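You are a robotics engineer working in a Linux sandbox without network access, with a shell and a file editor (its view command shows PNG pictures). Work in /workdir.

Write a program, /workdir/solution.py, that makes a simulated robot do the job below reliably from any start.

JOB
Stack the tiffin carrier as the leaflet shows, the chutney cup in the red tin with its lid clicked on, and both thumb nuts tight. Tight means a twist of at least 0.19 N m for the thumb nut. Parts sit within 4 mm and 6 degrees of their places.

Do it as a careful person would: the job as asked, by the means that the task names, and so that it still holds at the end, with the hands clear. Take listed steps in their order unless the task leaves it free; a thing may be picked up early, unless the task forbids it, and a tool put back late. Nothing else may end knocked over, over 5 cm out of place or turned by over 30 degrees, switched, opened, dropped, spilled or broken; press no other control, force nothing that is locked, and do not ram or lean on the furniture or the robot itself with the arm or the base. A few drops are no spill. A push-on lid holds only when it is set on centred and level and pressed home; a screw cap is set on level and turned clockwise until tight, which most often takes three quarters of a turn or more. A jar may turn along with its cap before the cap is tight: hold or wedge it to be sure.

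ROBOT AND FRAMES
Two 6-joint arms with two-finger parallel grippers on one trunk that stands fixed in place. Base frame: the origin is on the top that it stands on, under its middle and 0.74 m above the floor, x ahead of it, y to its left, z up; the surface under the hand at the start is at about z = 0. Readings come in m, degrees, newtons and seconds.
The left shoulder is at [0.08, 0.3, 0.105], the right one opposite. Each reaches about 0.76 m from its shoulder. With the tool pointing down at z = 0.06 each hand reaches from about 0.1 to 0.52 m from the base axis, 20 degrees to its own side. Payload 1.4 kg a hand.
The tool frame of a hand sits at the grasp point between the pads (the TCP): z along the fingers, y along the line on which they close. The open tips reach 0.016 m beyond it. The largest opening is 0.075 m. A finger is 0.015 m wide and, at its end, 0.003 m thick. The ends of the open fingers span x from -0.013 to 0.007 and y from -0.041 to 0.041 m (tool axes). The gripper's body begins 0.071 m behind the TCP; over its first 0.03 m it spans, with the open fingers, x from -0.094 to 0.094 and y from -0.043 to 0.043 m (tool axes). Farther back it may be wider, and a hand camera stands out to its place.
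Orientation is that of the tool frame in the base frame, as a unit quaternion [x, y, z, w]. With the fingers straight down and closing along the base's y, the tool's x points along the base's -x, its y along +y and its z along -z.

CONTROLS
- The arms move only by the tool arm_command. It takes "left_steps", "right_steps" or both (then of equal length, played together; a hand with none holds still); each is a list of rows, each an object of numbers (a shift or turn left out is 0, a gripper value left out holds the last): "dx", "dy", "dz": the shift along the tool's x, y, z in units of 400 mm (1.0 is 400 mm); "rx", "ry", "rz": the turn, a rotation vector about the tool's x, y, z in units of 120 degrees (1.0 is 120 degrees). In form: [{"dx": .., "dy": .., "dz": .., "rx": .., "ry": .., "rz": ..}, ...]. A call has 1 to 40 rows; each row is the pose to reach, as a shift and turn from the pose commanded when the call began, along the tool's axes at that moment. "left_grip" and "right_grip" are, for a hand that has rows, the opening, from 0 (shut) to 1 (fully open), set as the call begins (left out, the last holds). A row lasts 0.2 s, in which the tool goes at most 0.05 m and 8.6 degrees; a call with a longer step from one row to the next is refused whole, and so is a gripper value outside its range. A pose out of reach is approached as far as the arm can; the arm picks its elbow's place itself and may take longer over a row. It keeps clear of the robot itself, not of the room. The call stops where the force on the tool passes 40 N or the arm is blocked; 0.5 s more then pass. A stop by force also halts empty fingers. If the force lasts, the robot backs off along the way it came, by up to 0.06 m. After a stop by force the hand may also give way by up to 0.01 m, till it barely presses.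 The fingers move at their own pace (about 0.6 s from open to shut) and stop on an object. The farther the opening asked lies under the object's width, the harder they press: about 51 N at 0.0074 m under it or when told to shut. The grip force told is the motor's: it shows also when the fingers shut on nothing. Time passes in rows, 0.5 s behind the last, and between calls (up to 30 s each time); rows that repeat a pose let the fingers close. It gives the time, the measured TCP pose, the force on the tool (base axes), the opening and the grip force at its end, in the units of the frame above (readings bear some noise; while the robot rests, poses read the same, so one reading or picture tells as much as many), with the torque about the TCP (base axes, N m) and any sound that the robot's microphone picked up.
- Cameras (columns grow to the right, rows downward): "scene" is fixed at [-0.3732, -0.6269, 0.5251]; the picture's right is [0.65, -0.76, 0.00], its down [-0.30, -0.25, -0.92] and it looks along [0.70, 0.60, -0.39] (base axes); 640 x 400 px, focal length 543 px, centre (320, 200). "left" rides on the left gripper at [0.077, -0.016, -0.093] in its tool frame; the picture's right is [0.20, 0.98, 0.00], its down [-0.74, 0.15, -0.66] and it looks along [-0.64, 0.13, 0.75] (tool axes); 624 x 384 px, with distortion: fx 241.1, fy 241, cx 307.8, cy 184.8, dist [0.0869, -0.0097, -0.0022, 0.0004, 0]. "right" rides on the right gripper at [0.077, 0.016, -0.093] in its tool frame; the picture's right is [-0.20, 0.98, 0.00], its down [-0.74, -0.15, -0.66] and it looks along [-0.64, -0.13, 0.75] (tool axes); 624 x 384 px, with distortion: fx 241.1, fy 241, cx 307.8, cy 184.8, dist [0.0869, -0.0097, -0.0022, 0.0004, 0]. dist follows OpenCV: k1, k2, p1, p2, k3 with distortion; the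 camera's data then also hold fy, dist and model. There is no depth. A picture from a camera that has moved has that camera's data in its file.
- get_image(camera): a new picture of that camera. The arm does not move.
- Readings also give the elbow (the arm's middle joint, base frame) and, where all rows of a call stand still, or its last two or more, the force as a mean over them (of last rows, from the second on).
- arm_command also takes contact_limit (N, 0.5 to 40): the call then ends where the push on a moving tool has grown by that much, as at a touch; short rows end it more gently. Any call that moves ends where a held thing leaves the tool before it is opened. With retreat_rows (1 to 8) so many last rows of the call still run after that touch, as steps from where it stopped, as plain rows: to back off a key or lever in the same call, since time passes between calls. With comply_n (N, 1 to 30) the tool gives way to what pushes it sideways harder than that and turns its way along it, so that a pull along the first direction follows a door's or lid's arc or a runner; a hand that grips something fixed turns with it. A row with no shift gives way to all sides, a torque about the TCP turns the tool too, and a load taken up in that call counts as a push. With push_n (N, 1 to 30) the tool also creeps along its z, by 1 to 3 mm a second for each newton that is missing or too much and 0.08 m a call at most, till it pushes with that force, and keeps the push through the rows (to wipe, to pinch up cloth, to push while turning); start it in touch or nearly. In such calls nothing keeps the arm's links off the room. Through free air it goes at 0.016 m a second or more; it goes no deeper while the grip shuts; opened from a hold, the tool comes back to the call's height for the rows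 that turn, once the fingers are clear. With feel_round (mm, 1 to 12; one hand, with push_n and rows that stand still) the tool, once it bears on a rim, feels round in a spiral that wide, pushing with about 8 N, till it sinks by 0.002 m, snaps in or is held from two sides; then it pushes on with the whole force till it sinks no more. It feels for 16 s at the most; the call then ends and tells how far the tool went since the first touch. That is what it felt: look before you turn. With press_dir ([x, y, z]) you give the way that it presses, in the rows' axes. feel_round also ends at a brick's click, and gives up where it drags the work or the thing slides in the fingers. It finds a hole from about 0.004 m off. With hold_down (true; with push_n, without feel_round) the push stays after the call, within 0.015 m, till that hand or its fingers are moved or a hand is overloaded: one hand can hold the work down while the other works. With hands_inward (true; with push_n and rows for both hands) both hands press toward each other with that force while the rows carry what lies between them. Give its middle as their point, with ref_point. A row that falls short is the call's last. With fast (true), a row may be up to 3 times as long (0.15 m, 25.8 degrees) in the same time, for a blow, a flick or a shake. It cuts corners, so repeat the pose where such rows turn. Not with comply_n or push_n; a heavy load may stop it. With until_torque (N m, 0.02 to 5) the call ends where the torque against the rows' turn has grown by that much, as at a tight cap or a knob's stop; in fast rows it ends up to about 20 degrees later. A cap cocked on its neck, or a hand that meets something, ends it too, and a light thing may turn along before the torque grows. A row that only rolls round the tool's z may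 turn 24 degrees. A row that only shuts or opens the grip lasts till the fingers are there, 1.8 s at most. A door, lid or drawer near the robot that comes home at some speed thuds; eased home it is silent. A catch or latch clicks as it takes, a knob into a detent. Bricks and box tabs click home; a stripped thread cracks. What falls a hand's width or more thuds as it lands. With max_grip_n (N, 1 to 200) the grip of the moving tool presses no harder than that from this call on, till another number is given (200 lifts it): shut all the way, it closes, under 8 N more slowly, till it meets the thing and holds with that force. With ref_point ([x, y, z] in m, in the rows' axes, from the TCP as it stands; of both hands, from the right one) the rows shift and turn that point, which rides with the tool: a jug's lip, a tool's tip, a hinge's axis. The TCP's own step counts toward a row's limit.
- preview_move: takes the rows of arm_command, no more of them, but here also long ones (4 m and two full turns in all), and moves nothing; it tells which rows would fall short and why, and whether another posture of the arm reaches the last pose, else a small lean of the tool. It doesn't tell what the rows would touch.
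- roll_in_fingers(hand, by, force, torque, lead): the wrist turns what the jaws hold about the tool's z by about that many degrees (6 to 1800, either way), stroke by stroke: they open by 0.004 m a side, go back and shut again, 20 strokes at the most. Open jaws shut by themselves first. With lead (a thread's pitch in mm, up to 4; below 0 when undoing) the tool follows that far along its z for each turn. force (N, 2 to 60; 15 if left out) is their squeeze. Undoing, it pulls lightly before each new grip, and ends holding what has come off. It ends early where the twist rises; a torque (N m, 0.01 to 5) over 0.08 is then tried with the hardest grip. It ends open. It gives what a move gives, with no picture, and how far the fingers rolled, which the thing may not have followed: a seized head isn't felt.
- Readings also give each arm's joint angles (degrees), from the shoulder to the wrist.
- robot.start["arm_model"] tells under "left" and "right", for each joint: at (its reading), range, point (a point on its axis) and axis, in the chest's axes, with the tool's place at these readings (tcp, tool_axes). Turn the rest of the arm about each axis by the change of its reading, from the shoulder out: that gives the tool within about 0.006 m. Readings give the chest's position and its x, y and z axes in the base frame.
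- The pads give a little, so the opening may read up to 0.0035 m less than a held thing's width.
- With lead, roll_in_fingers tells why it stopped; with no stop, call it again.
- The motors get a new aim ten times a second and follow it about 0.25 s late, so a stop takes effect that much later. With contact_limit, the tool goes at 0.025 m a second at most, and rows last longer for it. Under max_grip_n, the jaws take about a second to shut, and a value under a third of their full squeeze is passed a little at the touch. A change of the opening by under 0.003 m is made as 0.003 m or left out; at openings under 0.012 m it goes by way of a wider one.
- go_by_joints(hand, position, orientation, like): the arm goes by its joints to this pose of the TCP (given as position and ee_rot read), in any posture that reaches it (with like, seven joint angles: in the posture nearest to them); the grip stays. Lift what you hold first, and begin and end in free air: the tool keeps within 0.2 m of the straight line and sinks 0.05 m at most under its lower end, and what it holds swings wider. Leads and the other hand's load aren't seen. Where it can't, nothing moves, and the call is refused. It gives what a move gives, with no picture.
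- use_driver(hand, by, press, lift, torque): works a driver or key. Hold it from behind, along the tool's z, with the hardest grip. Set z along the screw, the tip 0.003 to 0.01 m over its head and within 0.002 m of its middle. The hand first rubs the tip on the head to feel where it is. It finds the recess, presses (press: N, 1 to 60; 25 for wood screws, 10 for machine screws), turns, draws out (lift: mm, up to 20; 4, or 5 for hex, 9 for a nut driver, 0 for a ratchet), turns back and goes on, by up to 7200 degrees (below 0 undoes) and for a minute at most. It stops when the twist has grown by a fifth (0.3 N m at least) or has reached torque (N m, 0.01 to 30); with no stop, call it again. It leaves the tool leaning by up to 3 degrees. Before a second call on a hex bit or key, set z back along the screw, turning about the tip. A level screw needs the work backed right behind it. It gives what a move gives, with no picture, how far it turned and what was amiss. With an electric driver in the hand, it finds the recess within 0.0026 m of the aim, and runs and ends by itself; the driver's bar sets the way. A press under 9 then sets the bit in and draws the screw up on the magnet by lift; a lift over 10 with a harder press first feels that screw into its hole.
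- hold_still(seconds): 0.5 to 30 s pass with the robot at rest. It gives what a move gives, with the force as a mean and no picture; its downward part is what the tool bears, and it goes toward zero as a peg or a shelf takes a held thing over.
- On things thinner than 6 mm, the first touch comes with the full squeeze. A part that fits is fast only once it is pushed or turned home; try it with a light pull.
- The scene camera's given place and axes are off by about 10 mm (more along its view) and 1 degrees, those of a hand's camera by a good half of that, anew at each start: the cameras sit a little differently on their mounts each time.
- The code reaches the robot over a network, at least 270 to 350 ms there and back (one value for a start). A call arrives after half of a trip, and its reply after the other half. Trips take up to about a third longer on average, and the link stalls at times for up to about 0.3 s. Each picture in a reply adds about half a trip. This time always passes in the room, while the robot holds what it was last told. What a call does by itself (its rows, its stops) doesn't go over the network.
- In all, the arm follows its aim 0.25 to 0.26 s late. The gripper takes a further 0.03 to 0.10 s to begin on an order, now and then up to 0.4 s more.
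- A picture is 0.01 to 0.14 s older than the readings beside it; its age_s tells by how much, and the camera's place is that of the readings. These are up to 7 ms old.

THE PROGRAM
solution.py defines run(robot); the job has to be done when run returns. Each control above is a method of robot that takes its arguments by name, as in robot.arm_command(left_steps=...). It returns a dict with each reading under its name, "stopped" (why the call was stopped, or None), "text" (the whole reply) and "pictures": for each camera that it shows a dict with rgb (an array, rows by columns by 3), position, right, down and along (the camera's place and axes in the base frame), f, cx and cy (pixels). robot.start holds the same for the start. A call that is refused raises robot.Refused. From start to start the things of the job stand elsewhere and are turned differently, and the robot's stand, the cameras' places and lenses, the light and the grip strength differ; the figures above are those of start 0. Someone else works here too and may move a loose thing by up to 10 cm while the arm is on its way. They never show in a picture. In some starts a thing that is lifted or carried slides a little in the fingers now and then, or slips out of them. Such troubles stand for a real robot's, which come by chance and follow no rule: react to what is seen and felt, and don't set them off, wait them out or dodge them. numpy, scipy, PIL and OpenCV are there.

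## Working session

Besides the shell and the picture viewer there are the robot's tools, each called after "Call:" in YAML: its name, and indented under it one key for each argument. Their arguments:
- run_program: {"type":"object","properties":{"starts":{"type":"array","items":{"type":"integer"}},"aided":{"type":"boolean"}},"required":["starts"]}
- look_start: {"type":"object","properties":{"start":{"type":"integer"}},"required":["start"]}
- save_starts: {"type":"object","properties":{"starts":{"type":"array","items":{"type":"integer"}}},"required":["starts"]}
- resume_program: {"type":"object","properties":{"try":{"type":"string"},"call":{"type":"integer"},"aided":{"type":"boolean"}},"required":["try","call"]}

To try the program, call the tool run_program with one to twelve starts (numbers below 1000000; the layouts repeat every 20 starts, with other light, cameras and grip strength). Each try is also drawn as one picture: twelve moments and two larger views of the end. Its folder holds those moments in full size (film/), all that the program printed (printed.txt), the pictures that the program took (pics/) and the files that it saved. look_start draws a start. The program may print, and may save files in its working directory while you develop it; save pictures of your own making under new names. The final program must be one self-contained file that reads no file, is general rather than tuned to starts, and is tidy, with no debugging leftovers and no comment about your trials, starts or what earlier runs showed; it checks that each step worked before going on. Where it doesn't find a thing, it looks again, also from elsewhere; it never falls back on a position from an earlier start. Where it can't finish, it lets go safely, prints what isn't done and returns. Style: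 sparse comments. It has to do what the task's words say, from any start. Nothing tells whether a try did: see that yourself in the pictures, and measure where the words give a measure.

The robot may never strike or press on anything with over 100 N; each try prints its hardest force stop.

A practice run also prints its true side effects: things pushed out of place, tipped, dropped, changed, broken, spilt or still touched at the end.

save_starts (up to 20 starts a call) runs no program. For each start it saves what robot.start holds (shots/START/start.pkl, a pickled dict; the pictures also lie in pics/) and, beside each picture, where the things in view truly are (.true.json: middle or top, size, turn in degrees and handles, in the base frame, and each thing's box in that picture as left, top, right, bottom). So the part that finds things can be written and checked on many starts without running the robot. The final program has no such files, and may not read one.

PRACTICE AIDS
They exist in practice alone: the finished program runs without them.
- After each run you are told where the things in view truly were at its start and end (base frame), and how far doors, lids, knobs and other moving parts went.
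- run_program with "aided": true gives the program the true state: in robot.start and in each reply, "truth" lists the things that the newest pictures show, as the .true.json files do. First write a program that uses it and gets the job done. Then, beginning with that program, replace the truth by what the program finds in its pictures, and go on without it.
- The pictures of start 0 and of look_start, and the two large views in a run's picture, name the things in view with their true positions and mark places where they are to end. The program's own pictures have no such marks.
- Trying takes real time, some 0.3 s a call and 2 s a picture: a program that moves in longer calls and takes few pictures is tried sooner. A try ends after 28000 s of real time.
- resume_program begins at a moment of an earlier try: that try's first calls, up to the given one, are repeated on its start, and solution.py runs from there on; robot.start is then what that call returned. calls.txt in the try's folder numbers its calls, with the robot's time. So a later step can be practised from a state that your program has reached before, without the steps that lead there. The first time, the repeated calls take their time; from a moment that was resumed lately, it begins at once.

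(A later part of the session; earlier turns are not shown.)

```bash
cd /workdir; cat src/job.py
```

```text
# ---------------------------------------------------------------- steps

OVER_RODS = ROD_TOP + 0.012


class Step:
    """A thing to set on a base: at x and the height seat in the base's frame; they first meet at the height mouth."""

    def __init__(self, thing, hold, base, seat, mouth, eye=0.0, x=0.0, thread=0.0):
        self.thing, self.hold, self.base = thing, hold, base
        self.seat, self.mouth, self.x, self.thread = seat, mouth, x, thread
        self.keys = np.array([(-ROD, 0, eye), (ROD, 0, eye)] if thing.eared else [(0, 0, eye)])
        self.spins = np.arange(0, 360, 180 if thing.eared else 7.5)
        balls = placed(hand_balls("left", hold.gape), hold.poses).reshape(-1, 4)
        touching = thing.shape.distance(balls[:, :3]) < balls[:, 3] + 0.001
        self.snags = touching.reshape(*hold.poses.shape[:2], -1).any(-1)
        self.spin, self.fumbles, self.tried, self.redo, self.peak = 0.0, 0, dict.fromkeys(SIDES, 0), False, 0.0

    def place(self, height, spin=None):
        return self.base.pose() @ shift(self.x, 0, height) @ turn("z", self.spin if spin is None else spin)

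    def tool(self, height, spin=None):
        return self.place(height, spin) @ inv(self.thing.local)

    def top(self):
        return OVER_RODS - self.base.pose()[2, 3]

    def strain(self, arm, tools):
        """The strain of setting the thing in place, by turn along the first axis; a nut needs room to turn on."""
        cost = strain(arm, tools, self.top() - self.seat, self.hold.loose, [self.thing])
        return cost + sum(np.minimum(np.roll(cost, k, 0), 3) / 6 for k in range(1, 9) if self.thread)

    def from_below(self, grasps):
        return (grasps[..., 2, 2] > 0.35) & (not self.thing.eared)

    def marks(self):
        """Points of the thing, and of what is under it, that a camera should see."""
        if self.thing.eared:
            eye = self.keys[0, 2]
            at_ear = (ROD, eye - 0.02), (ROD + 0.014, eye + 0.003)
            return np.array([(s * x, 0, z) for s in (-1, 1) for x, z in at_ear])
        r = self.thing.radius + 0.002
        return np.array([(r, 0, -0.005), (-r, 0, -0.005), (0, r, self.thing.height), (0, -r, self.thing.height)])

    def offsets(self):
        """How far the thing's key points lie beside their places, and at which heights the thing stands there."""
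        x, y, z = apply(inv(self.place(0)) @ self.thing.pose(), self.keys).T
        return np.hypot(np.abs(x) - np.abs(self.keys[:, 0]), y), z - self.keys[:, 2]

    def nearest_seat(self):
        """The pose in the base's frame that the thing has if it is in place."""
        local = inv(self.base.pose()) @ self.thing.pose()
        height, yaw = np.clip(local[2, 3], self.seat - self.thread, self.seat), yaw_of(local)
        return standing(self.x, 0, height, yaw - wrap(yaw, 180) * self.thing.eared)

    def seated(self):
        (beside, heights), seat = self.offsets(), self.nearest_seat()
        limit, tilt = (0.008, 20) if self.thread else (0.0035 if self.thing.eared else 0.0025, 5)
        return (beside.max() < limit + 0.0005 and np.abs(heights - seat[2, 3]).max() < limit
                and tilt_of(inv(self.base.pose()) @ self.thing.pose()) < tilt)

    def sure(self):
        """Whether the height, the tilt and the way up of the thing on its base are known well enough to judge them."""
        if self.thing.rolls() and self.thing.doubt > -CONVINCED:
            return False
        G = self.thing.seen_from(self.base)[1]
        enough = spread_of(3, 3, 6, 360) if self.thread else spread_of(2, 1.2, 1.6, 360)
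        return (np.diag(G @ self.thing.tracker.cov @ G.T) < enough ** 2).all()


def leaflet(scene):
    frame, red = scene.frame, scene.tins[3]
    by_knob = by_sides(0.0105, 0.0234, 0.0105, 0.018, 0.009, 200)
    by_knurl = by_sides(NUT_RADIUS, NUT_HEIGHT, 0.002, 0.009, 0.008, 200)
    steps = [Step(tin, by_wall(), frame, 0.005 + i * TIN_PITCH, ROD_TOP - TIN_EYE, TIN_EYE)
             for i, tin in enumerate(scene.tins)]
    steps += [Step(scene.cup, by_sides(CUP_RADIUS, CUP_HEIGHT, 0.011, 0.012, 0.008, 15), red, 0.0088, 0.0146),
              Step(scene.cap, by_sides(CAP_RADIUS, CAP_HEIGHT, 0.0015, 0.005, 0.008, 20), scene.cup, 0.018, CUP_HEIGHT),
              Step(scene.lid, by_knob, frame, 0.173, ROD_TOP - 0.006, 0.006),
              Step(scene.handle, by_bar(), frame, 0.198, ROD_TOP)]
    return steps + [Step(nut, by_knurl, frame, NUT_START, ROD_TOP, x=x, thread=NUT_START - NUT_SEAT)
                    for nut, x in zip(scene.nuts, (-ROD, ROD))]


# ---------------------------------------------------------------- turning the nuts

NUT_OPEN, NUT_PINCH, NUT_CLASP = 0.038, 0.024, 0.022
YIELD = 7  # degrees by which the carrier turns along as the nuts get tight, and is led the other way before
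SNUG, FIRM, SURPLUS = 0.1, 0.22, 0.07  # N m: a nut is tight once its twists have passed FIRM by SURPLUS in all


class Winder:
    """A hand that turns a nut clockwise about its rod, from the heading first to the heading last."""

    def __init__(self, arm, step, style, first, last):
        self.arm, self.step, self.style, self.first, self.last = arm, step, style, first, last
        self.sweep, self.friction = first - last, 0.09
        self.home = apply(step.base.pose() @ turn("z", YIELD), (step.x, 0, NUT_SEAT))

    def heading(self):
        return self.first + wrap(yaw_of(self.arm.pose() @ inv(self.style)) - self.first)

    def height(self):
        return self.step.offsets()[1][0]

    def centre(self):
        return self.step.place(max(self.height(), NUT_SEAT))[:3, 3]

    def poses(self, headings):
        return shift(*self.centre()) @ turn("z", headings) @ self.style

    def backed(self, by):
        return backed(self.poses((self.first + self.last) / 2), by)

    def way_home(self):
        return (self.home - self.centre()) * (1, 1, 0)

    def pull(self):
        """A shift of the hand that steers the carrier back to where it stood."""
        return np.clip(0.5 * self.way_home(), -0.005, 0.005)

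    def twist(self):
        """The torque with which the nut resists: what is read about its axis, less the joints' friction."""
        torque, force = (self.arm.reading[self.arm.side + name] for name in ("_torque", "_contact_force"))
        return torque[2] + np.cross((turn("z", self.heading()) @ self.style)[:3, 3], force)[2] - self.friction

    def seize(self, force):
        if abs(self.arm.grip(0, force) - 2 * NUT_RADIUS) > 0.003:
            raise Setback("the fingers didn't get the nut")

    def next_angle(self):
        return min(np.clip((FIRM + SURPLUS - self.step.peak) / 0.008, 8, 36), self.heading() - self.last)

    def turned(self, angle):
        nut = self.step.thing
        nut.local = raised(nut.local, -angle / 360 * THREAD_PITCH)
        nut.loosen(spread_of(0, angle / 900, 0, 0))


def stroke(ends, opening, rate, pulls=None):
    """Set the fingers to the opening, then turn each winder to its end, by about rate degrees a row."""
    rows = int(max(abs(end - winder.heading()) for winder, end in ends.items()) / rate)
    shares, aims = np.cumsum(np.r_[0, 0, 0.5, np.ones(rows), 0.5, 0]) / (rows + 1), {}
    for winder, end in ends.items():
        poses = winder.poses(end + (winder.heading() - end) * (1 - shares))
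        if pulls:
            poses = shift(*np.outer(pulls[winder], np.minimum(3 * shares, 1))) @ poses
        aims[winder.arm] = winder.arm.aims(winder.arm.joints_for(poses))
    send(aims, opening)


def plunge(winders, start, end):
    """Move the hands along their fingers, from one distance off their nuts to another."""
    distances = np.r_[np.linspace(start, end, 6)[1:], end, end]
    send({w.arm: w.arm.aims(w.arm.joints_for(np.array([w.backed(d) for d in distances]))) for w in winders}, NUT_OPEN)


def widest_sweeps(arms, steps, spare):
    """A winder for each nut, with the widest sweeps that keep the hands apart, less a spare share at each end."""
    leans, headings, options = np.flatnonzero(LEANS >= 10), -np.arange(0, 360, 5.0), []
    styles = raised(steps[0].hold.poses[0, leans], 0.0015)
    for pair in (steps, steps[::-1]):
        able, balls = [], []
        for arm, step in zip(arms, pair):
            poses = shift(*step.place(NUT_SEAT)[:3, 3]) @ turn("z", headings[:, None]) @ styles
            able.append(strain(arm, poses, step.thread, NUT_OPEN, [step.thing]) < 3)
            balls.append(arm.balls(arm.hand.joints_for(poses[able[-1]]), NUT_OPEN))
        free = np.zeros(able[0].shape + able[1].shape, bool)
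        for (i, a), first in zip(np.argwhere(able[0]), balls[0]):
            free[i, a][able[1]] = apart(balls[1], first).min(1) > BERTH + 0.005
        for sweep in range(5, 115, 5):
            free = free & np.roll(free, -1, 0)
            free = free & np.roll(free, -1, 2)
            if free.any():
                i, a, j, b = min(np.argwhere(free), key=lambda k: k[1] ** 2 + k[3] ** 2)
                ends = sweep * np.array([spare, 1 - spare])
                options.append((sweep - a - b, [Winder(arm, step, styles[style], *(headings[k] - ends))
                                                for arm, step, style, k in zip(arms, pair, (a, b), (i, j))]))
    if not options:
        raise Setback("the hands can't get at both nuts")
    return max(options, key=lambda option: option[0])[1]


# ---------------------------------------------------------------- the job

# joint readings of the left arm that overlook its side of the table
OVERVIEWS = np.array([(0, -15, 85, 82, 0, 0), (-25, -15, 85, 82, 0, 0), (30, -20, 87, 82, 30, -100),
                      (0, -15, 85, 82, 35, -100), (-15, -10, 85, 82, -35, 100), (-42, -5, 85, 80, -35, 100)], float)
SPOTS = np.array([(x, y, 0) for x in (0.19, 0.34, 0.49) for y in np.linspace(-0.54, 0.54, 7)])
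CROSS = np.array([(1, 0, 0), (0, 1, 0), (-1, 0, 0), (0, -1, 0)])


class Unfinished(Exception):
    """The job can't go on."""


class Job:
    def __init__(self, robot):
        self.robot, self.scene = robot, Scene(robot.start)
        self.arms = left, right = [Arm(robot, self.scene, side) for side in SIDES]
        left.other, right.other = right, left
        self.steps, self.attempt = leaflet(self.scene), 0

    # ---- looking

    def look(self, arm, things=None):
        """Take a picture and return the things that it shows; those that have left their places are sought in it."""
        scene, things = self.scene, things or self.scene.near()
        seen = arm.look(things)
        for thing in scene.loose():
            loaded = any(other.parent is thing for other in scene.things)
            if thing in things and thing.misses and not loaded and scene.find(thing, scene.album[-1:], 0.7):
                debug("refound", thing.name, est(thing), tru(thing))
                if scene.track(scene.album[-1], thing):
                    seen.append(thing)
                if scene.homes:
                    scene.fence()
        return seen

    def survey(self):
        scene = self.scene
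        for arm in self.arms:
            arm.play(line(arm.q, np.array([0, -5, 95, 82, 0, 0]), 0.025))
        for i, view in enumerate(OVERVIEWS):
            for arm in self.arms:
                with suppress(Setback):
                    arm.travel(view * MIRROR[arm.side], 0.0 if i == 1 else WIDEST)
                    self.look(arm, scene.things)
                    for thing in scene.tins + [scene.lid, scene.frame]:
                        if not thing.known and scene.find(thing, scene.album[-1:], 0.7):
                            scene.track(scene.album[-1], thing)
            if i == 4:
                self.arms[1].travel(self.arms[1].rest)
        for thing in scene.things:
            if not thing.known:
                scene.find(thing, scene.album)
        scene.review(scene.things, scene.album)
        scene.fence()
        scene.chart()

    def free_arms(self, spot):
        """The arms that hold nothing, the one nearest to the spot first."""
        return sorted((arm for arm in self.arms if not arm.held()), key=lambda arm: norm(spot - arm_root(arm.side)))

    def post(self, arm, targets, known, blinds=(), **options):
        """Post a hand where it adds most to what is known of the targets; returns what is known then."""
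        blinds = list(blinds) + [(thing.shape, thing.pose()) for thing in self.scene.stack()[3:4]]
        with suppress(Blocked):
            arm.travel(vantage(arm, targets, blinds, known, **options))
        return 0.7 * known + sight(targets, *in_view(arm, arm.pose()[None], targets, blinds))

    def search(self, thing, guesses=()):
        """Look over the table from above, first where the thing was last."""
        scene, last = self.scene, thing.pose()[:3, 3] * (1, 1, 0)
        spots = sorted(SPOTS, key=lambda spot: norm(spot - last))
        if last.any():
            spots = [guess[:3, 3] for guess in guesses[:1]] + [last] + spots
        for second_choice in (0, -1):
            for spot in spots:
                arm = self.free_arms(spot)[second_choice]
                if norm(spot[:2] - arm.other.pose()[:2, 3]) < 0.25 and not arm.other.held():
                    arm.other.travel(arm.other.rest)
                self.post(arm, spot + 0.1 * CROSS, 0.0, steep=0.9)
                self.look(arm, scene.things)
                if scene.find(thing, scene.album[-1:], 0.2, guesses) and self.verify(arm, thing, guesses):
                    debug("refound", thing.name, est(thing), tru(thing))
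                    return scene.fence()
        raise Unfinished("the %s can't be found" % thing.name)

    def verify(self, arm, thing, guesses):
        """Check a find from other sides."""
        scene, targets = self.scene, (thing.pose() @ thing.middle)[:3, 3] + (thing.radius + 0.01) * CROSS
        known, count = 3 * sight(targets, *in_view(arm, arm.pose()[None], targets, [])), 3 if thing.rolls() else 2
        for _ in range(count - 1):
            thing.known = True
            known = self.post(arm, targets, known, steep=0.6)
            thing.known = False
            self.look(arm, scene.things)
        pictures = scene.album[-count:]
        if scene.orient(thing, pictures, guesses) if thing.rolls() else scene.find(thing, pictures, 1.0, guesses):
            scene.review([thing], pictures)
        return thing.known

    def make_out(self, thing):
        """Look from above while it isn't plain how the thing is turned."""
        arm, known = self.free_arms(thing.pose()[:3, 3])[0], 0.0
        for _ in range(2):
            if not thing.yaw_known():
                known = self.post(arm, apply(thing.pose(), 0.07 * CROSS + thing.mark * UP), known, steep=0.8)
                self.look(arm, [thing])

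    def regain(self):
        """Find the carrier again after it may have been pushed."""
        scene = self.scene
        if not scene.stack():
            scene.frame.known = False
            return self.search(scene.frame)
        top, known = scene.stack()[:5][-1], 0.0
        for count, arm in enumerate(3 * [arm for arm in self.arms if not arm.held()]):
< truncated lines 302-568 >
...rame.loosen(spread_of(1, 0, 0, 0.8))
        self.inspect(arm, step)

    def insert(self, arm, step):
        poised, frame = step.mouth + 0.005, self.scene.frame
        known = self.assist(arm, step, None)
        seen = self.inspect(arm, step)
        if not seen:
            frame.loosen(spread_of(15, 0, 0, 8))
            known = self.assist(arm, step, known)
            seen = self.inspect(arm, step)
        if not seen or step.offsets()[0].max() > 0.025:
            self.regain()
            raise Setback("the %s isn't where it was" % step.base.name)
        if step.offsets()[0].max() > 0.004:
            self.align(arm, step, step.top(), 0.003, 4)
        arm.slide(step.tool(poised + 0.007), 0.04, 0)
        self.align(arm, step, poised, 0.0015, 2)
        for _ in range(3):
            known = self.assist(arm, step, known)
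            self.inspect(arm, step)
            if step.offsets()[0].max() > 0.0006:
                self.align(arm, step, poised, 0.0006, 5)
            for depth in (0.012, 0.022):
                height = max(step.mouth - depth, step.seat - depth / 4)
                arm.slide(raised(arm.pose(), height - step.offsets()[1].mean()), 0.008)
                self.jostled(arm, step)
                beside, heights = step.offsets()
                if heights.max() < max(step.mouth - 0.006, step.seat + 0.002) and beside.max() < 0.005:
                    return
                if heights.max() > step.mouth - 0.001 or beside.max() > 0.005:
                    break
            arm.slide(raised(arm.pose(), poised + 0.002 - step.offsets()[1].min()), 0.02, 0)
            step.thing.loosen(spread_of(1, 1.5, 2, 1))
            frame.loosen(spread_of(1, 0, 0, 0.8))
            self.align(arm, step, poised, 0.0015, 2)
        raise Setback("the %s doesn't go in" % step.thing.name)

    def lower(self, arm, step):
        if step.offsets()[1].mean() > step.seat + 0.016:
            arm.slide(step.tool(step.seat + 0.012), 0.04, 0)
        arm.slide(step.tool(step.seat - 0.003), 0.012)
        self.scene.frame.loosen(spread_of(2, 0, 0, 1.5))
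        self.jostled(arm, step)

    def start_thread(self, arm, step):
        """Give the nut that is still in the hand a first turn, so that it takes the thread."""
        first = yaw_of(step.thing.pose())
        winder, headings = Winder(arm, step, inv(step.thing.local), first, first), first - np.arange(0, 95, 5.0)
        able = strain(arm, winder.poses(headings[1:]), step.top() - step.seat, NUT_OPEN, [step.thing]) < 6
        headings = headings[:np.cumprod(able).sum() + 1]
        swept = arm.balls(arm.joints_for(winder.poses(headings)), NUT_OPEN).reshape(-1, 4)
        if apart(arm.other.balls(arm.other.q), swept).min() < BERTH + 0.005:
            arm.other.travel(arm.other.rest)
        debug("note first stroke", headings[0] - headings[-1])
        stroke({winder: headings[-1]}, None, 5, {winder: -0.002 * UP})
        self.scene.frame.loosen(spread_of(1.5, 0, 0, 1.5))

    def release(self, arm, step):
        thing = step.thing
        arm.grip(NUT_OPEN if step.thread else step.hold.loose)
        thing.reset(step.base, step.nearest_seat(), spread_of(2, 3, 4, 1.5 * thing.eared))
        self.scene.frame.loosen(spread_of(1, 0, 0, 1))
        arm.slide(drawn_off(arm.pose(), min(0.028, step.top() - step.seat)), 0.05)
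        self.look(arm)
        arm.rise()

    def press_cap(self, step):
        """Press on the middle of the cup's lid with shut fingers, harder each time, until it snaps."""
        cap, options = step.thing, []

        def touching(style):
            return shift(*apply(cap.pose(), (0, 0, CAP_HEIGHT))) @ style

        for arm in self.arms:
            heading = deg(np.arctan2(*(cap.pose()[:3, 3] - arm_root(arm.side))[1::-1]))
            styles = turn("z", heading) @ leaning(np.arange(10, 46, 5.0)) @ shift(*-FINGERTIP)
            cost = strain(arm, touching(styles), 0.06, 0.0, [cap]) + np.arange(len(styles)) * 0.2
            options.append((cost.min() + 3 * gap(arm.pose(), cap.pose())[0], arm, styles[cost.argmin()]))
        _, arm, style = min(options, key=lambda option: option[0])
        self.make_way(arm, raised(touching(style), 0.06), self.column(arm, touching(style), 0.06, 0.0), 0.0)
        for force in (30, 42, 58):
            for _ in range(2):
                arm.settle(raised(touching(style), 0.008))
                self.look(arm)
            arm.slide(raised(touching(style), -0.001), 0.01)
            arm.press(force)
            debug("pressed", force, arm.heard)
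            cap.loosen(spread_of(1, 2, 2, 0))
            self.scene.frame.loosen(spread_of(1.5, 0, 0, 1))
            arm.slide(raised(arm.pose(), 0.012), 0.03)
            self.look(arm)
            if self.snapped():
                break
        arm.rise()

    def snapped(self):
        return any("snap" in arm.heard for arm in self.arms)

    def put(self, step):
        thing, scene = step.thing, self.scene
        scene.focus = [thing, step.base]
        if not scene.frame.known:
            self.search(scene.frame)
        if not thing.known:
            over_base = norm((thing.pose() - step.base.pose())[:2, 3]) < 0.1
            self.search(thing, [step.base.pose() @ step.nearest_seat(), thing.pose()] if over_base else [])
        if thing.held() or step.redo or not step.seated():
            arm = self.holder() or self.fetch(step)
            if step.from_below(inv(thing.local)):
                arm = self.hand_over(arm, step)
            self.bring(arm, step)
            step.redo, arm.heard, arm.other.heard = False, "", ""
            self.insert(arm, step)
            if step.thread:
                self.start_thread(arm, step)
            else:
                self.lower(arm, step)
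            self.release(arm, step)
        self.confirm(step)
        if thing is scene.cap and not self.snapped():
            self.press_cap(step)
            self.confirm(step)
            if not self.snapped():
                step.redo = True
                raise Setback("the cup's lid doesn't click")

    # ---- fastening

    def follow(self, arm):
        """Keep track of the carrier, which the hands may have shifted."""
        scene = self.scene
        for spread in (2, 8):
            scene.frame.loosen(spread_of(spread, 0, 0, spread))
            if len(self.look(arm, scene.stack()[-3:] + scene.nuts)) > 1:
                return
        raise Setback("the carrier is out of sight")

    def swing_back(self, winders, count):
        """Take the hands back to the start of their sweeps with open fingers, and look with each in its turn."""
        stroke({w: w.first for w in winders}, NUT_OPEN, 7.5)
        self.follow(winders[count % len(winders)].arm)

    def shift_grip(self, winder, heading):
        winder.arm.grip(NUT_OPEN)
        self.follow(winder.arm)
        stroke({winder: heading}, None, 7.5)

    def put_back(self, winders):
        """Slide the carrier back to where it stood, with most of its weight borne by the nuts."""
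        stroke({w: (w.first + w.last) / 2 for w in winders}, NUT_OPEN, 7.5)
        self.follow(winders[0].arm)
        shares = np.r_[np.zeros(6), np.linspace(0, 1, 10), np.ones(6)]
        lifts, aims = np.r_[0, 0, 0, 1, 2, np.full(13, 2.5), 1.5, 0.5, 0, 0], {}
        for w in winders:
            path = w.arm.joints_for(shift(*np.outer(w.way_home(), shares)) @ w.poses(w.heading()))
            aims[w.arm] = w.arm.aims(path - np.outer(lifts, w.arm.give(w.arm.q, -UP, np.zeros(3))))
        before, frame = [w.arm.pose()[:3, 3] for w in winders], self.scene.frame
        with suppress(Slipped):
            send(aims, NUT_CLASP)
        moved = np.mean([w.arm.pose()[:3, 3] for w in winders], 0) - np.mean(before, 0)
        frame.local = shift(*0.8 * moved * (1, 1, 0)) @ frame.local
        frame.loosen(spread_of(4, 0, 0, 6))
        for winder in winders:
            winder.arm.grip(NUT_OPEN)
        for arm in self.arms:
            self.follow(arm)
        debug("wound", winders)

    def run_down(self, winders):
        """Spin both nuts down to the handle with a light pinch."""
        for count in range(int(1.5 * 360 * winders[0].step.thread / THREAD_PITCH / winders[0].sweep)):
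            high = [w for w in winders if w.height() > NUT_SEAT - 0.0002 and w.step.peak < SNUG]
            if not high:
                return
            if count % 3 == 2 and max(norm(w.way_home()) for w in winders) > 0.015:
                debug("note put back", [np.round(w.way_home() * 1000).tolist() for w in winders])
                self.put_back(winders)
            self.swing_back(high, count)
            with suppress(Slipped):
                stroke({w: w.last for w in high}, NUT_PINCH, 6, {w: w.pull() - 0.0015 * UP * (count < 2) for w in high})
            for winder in high:
                winder.turned(0.95 * (winder.first - winder.heading()))
                winder.step.peak = winder.twist() * (winder.height() < NUT_SEAT + 0.001)
            debug("wound", winders)
        if max(w.height() for w in winders) > NUT_SEAT + 0.003:
            raise Setback("a nut doesn't go down")

    def gauge_friction(self, winders):
        """Note what torque each arm reads as it turns with open fingers."""
        for winder in winders:
            winder.arm.grip(NUT_OPEN)
        self.swing_back(winders, 1)
        readings = []
        for share in (0.3, 0.6, 0.9):
            stroke({w: w.first - share * w.sweep for w in winders}, None, 6)
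            readings.append([w.twist() + w.friction for w in winders])
        debug("note friction", np.round(readings, 2).T.tolist())
        for winder, friction in zip(winders, np.mean(readings, 0)):
            winder.friction = max(friction, 0.07)

    def tighten(self, winder, helper):
        """Turn a nut bit by bit until it is tight, while the helper holds the other; returns the angle that took."""
        helper.seize(8)
        surplus = went = 0.0
        for _ in range(int(1800 / winder.sweep)):
            if winder.heading() < winder.last + min(winder.sweep / 2, 30):
                self.shift_grip(winder, winder.first)
            winder.seize(200)
            for _ in range(int(winder.sweep / 6)):
                angle = winder.next_angle()
                if angle < 6:
                    break
                stroke({winder: winder.heading() - angle}, None, 5)
                winder.turned(0.9 * angle)
                winder.step.peak = max(winder.step.peak, winder.twist())
                surplus, went = surplus + max(winder.twist() - FIRM, 0), went + angle
                debug("twisted", winder, helper, angle, surplus)
                if surplus >= SURPLUS:
                    return went
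        raise Setback("a nut doesn't get tight")

    def fasten(self, steps):
        if self.attempt:
            self.regain()
        for step in steps:
            self.put(step)
        self.scene.focus = []
        first, second = winders = widest_sweeps(self.arms, steps, min(self.attempt, 3) / 10)
        debug("note sweeps", [(w.step.x, round(w.first), round(w.last), round(180 - tilt_of(w.style))) for w in winders])
        poised = first.backed(0.035)
        self.make_way(first.arm, poised, self.column(first.arm, poised, 0, NUT_OPEN), NUT_OPEN)
        second.arm.travel(second.arm.joints_for(second.backed(0.035)), NUT_OPEN)
        for start, end in ((0.035, 0.018), (0.018, 0)):
            for arm in self.arms:
                self.follow(arm)
            plunge(winders, start, end)
        self.run_down(winders)
        self.gauge_friction(winders)
        turns = []
        while len(turns) < 4 or max(turns[-2:]) > 60:
            if len(turns) > 9:
                raise Setback("the nuts keep giving")
            turns.append(self.tighten(first, second))
            first, second = second, first
            debug("probe", winders)
        for winder in winders:
            winder.arm.grip(NUT_OPEN)
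        for arm in self.arms:
            self.follow(arm)
        stroke({w: (w.first + w.last) / 2 for w in winders}, None, 6)
        plunge(winders, 0, 0.035)
        for arm in self.arms:
            self.follow(arm)
        debug("wound", winders)
        if not all(step.seated() for step in self.steps[-4:]) or max(w.height() for w in winders) > NUT_SEAT + 0.0025:
            raise Setback("the nuts aren't down on the handle")

    # ---- seeing it through

    def recover(self, patience=1):
        """Get the hands clear; a thing that has been fumbled too often is set down to be taken afresh."""
        for arm in self.arms:
            if not arm.held() and arm.hand.opening > EMPTY and arm.reading[arm.side + "_grip_force"] > 2:
                arm.grip(arm.hand.opening + 0.012)
            with suppress(Setback):
                arm.rise()
        for step in self.steps:
            if step.thing.held():
                step.fumbles += 1
                if step.fumbles > patience:
                    self.set_aside(self.holder(), step)
                    step.fumbles = 0

    def holder(self):
        return next((arm for arm in self.arms if arm.held()), None)

    def persist(self, action, *arguments):
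        """Repeat an action, from wherever the last attempt left things, until it has worked."""
        for attempt in range(10):
            self.attempt = attempt
            try:
                if attempt:
                    self.recover()
                return action(*arguments)
            except (Setback, self.robot.Refused) as setback:
                debug("setback", setback)
                reason = str(setback)
                print("Setback: %s." % reason)
        raise Unfinished(reason)

    def withdraw(self):
        self.recover(patience=0)
        for arm in sorted(self.arms, key=lambda arm: -arm.pose()[2, 3]):
            arm.travel(arm.rest)

    def run(self):
        tasks = [("setting the %s in place" % step.thing.name, self.put, step) for step in self.steps]
        tasks.append(("tightening the nuts", self.fasten, self.steps[-2:]))
        try:
            self.persist(self.survey)
            for thing in self.scene.things:
                if not thing.known:
                    with suppress(Unfinished):
                        self.persist(self.search, thing)
            while tasks:
                debug("step", tasks[0][0])
                self.persist(*tasks[0][1:])
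                del tasks[0]
            twists = tuple(step.peak for step in self.steps[-2:])
            print("The carrier is stacked, the cup's lid has clicked, and the nuts took %.2f and %.2f N m." % twists)
        except Unfinished as reason:
            print("Stopped, since %s. Not done: %s." % (reason, ", ".join(task[0] for task in tasks)))
        try:
            self.persist(self.withdraw)
        except Unfinished as reason:
            print("The hands aren't back at rest, since %s." % reason)
```

```bash
cd /workdir; sed -n 298,572p src/job.py
```

```text
            scene.frame.known = False
            return self.search(scene.frame)
        top, known = scene.stack()[:5][-1], 0.0
        for count, arm in enumerate(3 * [arm for arm in self.arms if not arm.held()]):
            known = self.post(arm, apply(top.pose(), 0.1 * CROSS + top.mark * UP), known, steep=0.7)
            self.look(arm, [top])
            if count and scene.relocate(scene.album[-2:]):
                debug("refound", top.name, est(top), tru(top))
                return scene.review(scene.near(), scene.album[-2:])
        raise Setback("the carrier is out of sight")

    def watch(self, arm):
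        """Look how the thing lies in the hand."""
        thing = arm.held()
        thing.loosen(spread_of(0.2, 0.2, 0.2, 0.2 * thing.eared))
        seen = self.look(arm)
        if thing not in seen:
            thing.loosen(spread_of(5, 5, 7, 7 * thing.eared))
            self.scene.track(self.scene.album[-1], thing)
            debug("unseen", thing.name, thing.misses)
        return seen

    def inspect(self, arm, step):
        """Look with both hands; returns whether they see the carrier."""
        seen = self.watch(arm) + self.look(arm.other)
        debug("inspect", arm, step)
        if step.from_below(inv(step.thing.local)):
            raise Setback("the %s is upside down" % step.thing.name)
        return any(thing is not step.thing for thing in seen)

    def assist(self, arm, step, known):
        """Post the other hand to watch a thing go in."""
        poised, tool = step.place(step.mouth + 0.005), step.tool(step.mouth + 0.005)
        marks, blinds = apply(poised, step.marks()), [(step.thing.shape, poised)]
        if known is None:
            stacked = [(thing.shape, thing.pose()) for thing in self.scene.stack()[3:4]]
            eyes, seen = in_view(arm, tool[None], marks, blinds + stacked)
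            known = 0.5 * sight(marks, eyes, seen) + np.diag([0, 0, 0, 1e4 * (not step.thing.eared)])
            if step.thing is self.scene.handle:
                across = np.eye(4) - 0.8 * np.outer(poised[:, 0], poised[:, 0])
                known = across @ known @ across
            if step.thread:
                across = unit(np.cross(UP, eyes[0] - marks[0]))
                known = np.diag([0, 0, 0, 1e4]) + 150 * np.outer(np.r_[across, 0], np.r_[across, 0])
        blinds.append((hand_shape(arm.side, arm.hand.opening), tool))
        return self.post(arm.other, marks, known, blinds, avoid=self.shaft(arm, step))

    def confirm(self, step):
        """Make sure that the thing sits in its place, looking from other sides while in doubt."""
        thing, known, sightings = step.thing, 0.0, 0
        for k in range(5):
            arm = sorted(self.arms, key=lambda arm: gap(arm.pose(), thing.pose())[0])[::-1][k > 2]
            if k:
                known = self.post(arm, apply(step.place(step.seat), step.marks()), known, [(thing.shape, thing.pose())])
                thing.loosen(spread_of(1, 2, 2, 1) * (not step.seated()))
            sightings += thing in self.look(arm)
            debug("inspect", arm, step)
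            if sightings and step.seated() and (step.sure() or sightings > 2):
                thing.attach(step.base)
                thing.tumbled = False
                spread = spread_of(0.3, 5, 1, 90) if step.thread else spread_of(1, 0.7, 0.7, 1 if thing.eared else 90)
                return self.scene.tracker.assume(thing, step.base, step.nearest_seat(), spread)
        thing.lose()
        thing.known = sightings > 1
        raise Setback("the %s isn't in its place" % thing.name)

    # ---- taking

    def lift(self, thing):
        """How far a thing has to rise from where it lies before it can travel."""
        on_frame = norm((thing.pose() - self.scene.frame.pose())[:2, 3]) < 0.08
        return max(OVER_RODS - thing.pose()[2, 3], 0.035) if on_frame else HOVER - thing.height

    def taking(self, arm, step):
        """The cost of each of the ways to take the thing where it lies."""
        thing, hold = step.thing, step.hold
        cost = strain(arm, thing.pose() @ hold.poses, self.lift(thing), hold.gape, [thing]) + (hold.awkward / 50) ** 2
        cost += ((-SIGN[arm.side] * thing.pose()[1, 3] - 0.03).clip(0) / 0.1) ** 2
        if thing.eared:
            seen = in_view(arm, hold.poses.reshape(-1, 4, 4), step.marks(), [(thing.shape, np.eye(4))])[1]
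            cost += 1 - seen.mean(1).reshape(cost.shape)
        else:
            tips = apply((thing.pose() @ hold.poses)[:, :, None], hold.sweep)
            cost += 9 * self.scene.clutter(tips).max(-1).mean(-1)
        return np.where(step.snags, np.inf, cost)

    def placing(self, arm, step):
        """The cost of setting the thing in place from each of the holds, also if it swivels a little in the fingers."""
        cost = step.strain(arm, step.place(step.seat, 0) @ step.hold.poses)
        able = np.isfinite(cost)
        for swivel, tilt in ((-4, 0), (4, 0), (0, -3), (0, 3)) * step.thing.eared:
            tools = step.place(step.seat, swivel) @ step.hold.poses[able] @ turn("x", tilt)
            cost[able] += 1.2 * np.isinf(step.strain(arm, tools))
        return np.min([np.roll(cost, -round(spin * len(cost) / 360), 0) for spin in step.spins], 0)

    def choose(self, step):
        """The cost, arm and hold that suit best both where the thing lies and where it goes; failed ones count less."""
        options = []
        for arm in self.arms:
            cost = self.taking(arm, step) + np.where(step.from_below(step.hold.poses), 4, self.placing(arm, step))
            again = max(step.tried[arm.side] - 1, 0)
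            best = (cost + RANDOM.uniform(0, again, cost.shape)).argmin()
            options.append((cost.flat[best] + again, cost.flat[best], arm, step.hold.poses.reshape(-1, 4, 4)[best]))
        debug("choose", step.thing.name, [round(o[0], 2) for o in options])
        return min(options, key=lambda option: option[0])[1:]

    def berths(self, thing):
        """Poses in which a thing can be set down where things have lain, and how ill each suits for taking it again."""
        others = [other for other in self.scene.loose() if other is not thing]
        spots = [spot for spot, radius in self.scene.homes.values() if radius >= thing.radius
                 and all(norm(other.pose()[:2, 3] - spot) > other.radius + thing.radius + 0.01 for other in others)]
        spots = sorted(spots, key=lambda spot: norm(spot - (0.33, 0)))[:4]
        poses = np.reshape([standing(*spot, TRAY, yaw) @ rest
                            for spot in spots for yaw in range(0, 360, 30) for rest in thing.rests], (-1, 4, 4))
        tight = self.scene.room(placed(thing.balls, raised(poses, 0.012)), [thing]).min(1) < 0.004
        remote = ((poses[:, :2, 3] - (0.33, 0)) ** 2).sum(1) / 0.25 ** 2
        cramped = self.scene.clutter(poses[:, None, :3, 3] * (1, 1, 0) + (thing.radius + 0.008) * CROSS).mean(1)
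        return poses, 3 * (1 - poses[:, :3, 2] @ (-0.3, 0, 1)) + remote + 10 * tight + 5 * cramped * (not thing.eared)

    def relay(self, step):
        """The cost, arm and hold to move a thing that lies badly to a better berth."""
        (berths, unfit), options = self.berths(step.thing), []
        for arm in self.arms:
            take = self.taking(arm, step).ravel()
            some = np.argsort(take + RANDOM.uniform(0, 3, take.shape))[:100]
            grasps = step.hold.poses.reshape(-1, 4, 4)[some]
            setting = unfit[:, None] + strain(arm, berths[:, None] @ grasps, 0.06, step.hold.loose, [step.thing])
            cost = take[some] + setting.min(0, initial=np.inf)
            options.append((cost.min(), arm, grasps[cost.argmin()]))
        debug("relay", step.thing.name, [round(o[0], 2) for o in options])
        return min(options, key=lambda option: option[0])

    def column(self, arm, low, height, opening):
        return arm.balls(arm.joints_for(raised(low, np.linspace(0, height, 5))), opening).reshape(-1, 4)

    def shaft(self, arm, step):
        return self.column(arm, step.tool(step.seat), step.top() - step.seat, step.hold.loose)

    def make_way(self, arm, top, column, opening=None):
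        """Travel to the top of a column, after the other arm has left it and the way there."""
        other = arm.other
        if apart(other.balls(other.q), column).min() > MARGIN + BERTH:
            with suppress(Blocked):
                return arm.travel(arm.joints_for(top), opening)
        other.travel(other.rest)
        arm.travel(arm.joints_for(top), opening)

    def pick(self, arm, step, grasp):
        thing, hold, lift = step.thing, step.hold, self.lift(step.thing)
        low, step.tried[arm.side] = thing.pose() @ grasp, step.tried[arm.side] + 1
        self.make_way(arm, raised(drawn_off(low, 0.03), lift - 0.03), self.column(arm, low, lift, hold.gape), hold.gape)
        thing.loosen(spread_of(1.5, 0, 0, 1.5 * thing.eared))
        if thing not in self.look(arm, self.scene.things) and (thing.misses or not thing.tumbled):
            thing.known = False
            raise Setback("the %s isn't where it was" % thing.name)
        for count in range(4):
            if np.greater(gap(low, thing.pose() @ grasp), (0.012, 90)).any():
                raise Setback("the %s has been moved" % thing.name)
            poised = drawn_off(thing.pose() @ grasp, 0.03)
            if count == 3 or count and gap(arm.pose(), poised)[0] < 0.002:
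                break
            arm.settle(poised)
            self.look(arm, self.scene.things)
        try:
            self.close_on(arm, step, grasp)
        except Setback:
            self.scene.balked(apply(thing.pose() @ grasp, hold.sweep.reshape(-1, 3)))
            raise
        arm.rise()
        self.watch(arm)
        debug("lifted", arm, thing, grasp)

    def close_on(self, arm, step, grasp):
        thing, hold = step.thing, step.hold
        arm.slide(thing.pose() @ grasp, 0.03)
        arm.nudge(thing.pose() @ grasp, 0.0018)
        debug("grasp", arm, thing, grasp)
        if gap(arm.pose(), thing.pose() @ grasp)[0] > 0.005:
            step.tried[arm.side] += 1
            raise Setback("the hand can't get to the %s" % thing.name)
        local = inv(arm.pose()) @ thing.pose()
        if not max(hold.width - 0.0035, EMPTY) < arm.grip(0, hold.force) < hold.width + 0.002:
            arm.grip(hold.gape)
            thing.loosen(spread_of(4, 2, 0, 4 * thing.eared))
            raise Setback("the fingers didn't get the %s" % thing.name)
        centred = shift(0, (inv(grasp) - local)[1, 3], 0) @ local
        thing.reset(arm.hand.tool, centred, spread_of(2, 2, 3, 3 if thing.eared else 0.3))

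    def hand_over(self, giver, step):
        """Pass the thing to the other hand, which takes it the right way up; returns that hand."""
        taker, thing, hold = giver.other, step.thing, step.hold
        cost = np.minimum(self.placing(taker, step), 5) + (hold.awkward / 50) ** 2
        tool, grasp = meeting(giver, hold, np.where(hold.poses[..., 2, 2] < -0.4, cost, np.inf))
        debug("note meeting", np.round(tool[:3, 3], 2), round(180 - tilt_of(tool)), round(180 - tilt_of(grasp)))
        taker.travel(taker.rest)
        giver.travel(giver.joints_for(tool))
        self.watch(giver)
        taker.travel(taker.joints_for(backed(thing.pose() @ grasp, STAND_OFF)), hold.gape)
        for _ in range(4):
            seen = thing in self.look(taker)
            self.watch(giver)
            if seen and gap(taker.pose(), backed(thing.pose() @ grasp, 0.03))[0] < 0.002:
                break
            taker.settle(backed(thing.pose() @ grasp, 0.03))
        try:
            self.close_on(taker, step, grasp)
            giver.grip(hold.gape)
        finally:
            for arm in self.arms:
                if not arm.held():
                    arm.slide(backed(arm.pose(), STAND_OFF), 0.04)
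        self.watch(taker)
        debug("lifted", taker, thing, grasp)
        return taker

    def fetch(self, step):
        """Take the thing in a hold that can set it in place, by way of a better berth if it lies badly."""
        self.make_out(step.thing)
        for bearable in (4, 7, 12, np.inf):
            cost, arm, grasp = self.choose(step)
            if cost < bearable + 8 * step.thing.rolls():
                self.pick(arm, step, grasp)
                return arm
            cost, arm, grasp = self.relay(step)
            if cost < bearable + 8:
                self.pick(arm, step, grasp)
                self.set_aside(arm, step)
        step.thing.known = False
        raise Setback("no hand can take the %s to its place" % step.thing.name)

    # ---- placing

    def set_aside(self, arm, step):
        thing = step.thing
        berths, unfit = self.berths(thing)
        cost = unfit + strain(arm, berths @ inv(thing.local), 0.06, step.hold.loose, [thing])
        if not np.isfinite(cost).any():
            raise Setback("there is no room to set the %s down" % thing.name)
        berth = berths[cost.argmin()]
        low = berth @ inv(thing.local)
        self.make_way(arm, raised(low, 0.06), self.column(arm, low, 0.06, step.hold.loose))
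        self.watch(arm)
        arm.slide(raised(berth @ inv(thing.local), -0.002), 0.03)
        arm.grip(step.hold.loose)
        thing.reset(None, berth, spread_of(3, 2, 3, 3 * thing.eared))
        thing.tumbled = True
        arm.rise()
        if thing not in self.look(arm):
            thing.known = False
            raise Setback("the %s has rolled away" % thing.name)

    def bring(self, arm, step):
        cost = step.strain(arm, step.tool(step.seat, step.spins))
        if np.isinf(cost.min()):
            step.fumbles, step.tried[arm.side] = step.fumbles + 1, step.tried[arm.side] + 1
            raise Setback("the %s can't be set in place as it is held" % step.thing.name)
        step.spin = step.spins[cost.argmin()]
        self.make_way(arm, step.tool(step.top()), self.shaft(arm, step))

    def align(self, arm, step, height, tolerance, tries):
        for i in range(tries):
            arm.settle(step.tool(height))
            self.inspect(arm, step)
            beside, heights = step.offsets()
            if beside.max() < tolerance * (1 + 0.25 * i) and np.abs(heights - height).max() < 0.003:
                return

    def jostled(self, arm, step):
        """Look again after the thing may have touched its base."""
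        step.thing.loosen(spread_of(1, 1.5, 2, 1))
        self.scene.frame.loosen(spread_of(1, 0, 0, 0.8))
        self.inspect(arm, step)

    def insert(self, arm, step):
        poised, frame = step.mouth + 0.005, self.scene.frame
```

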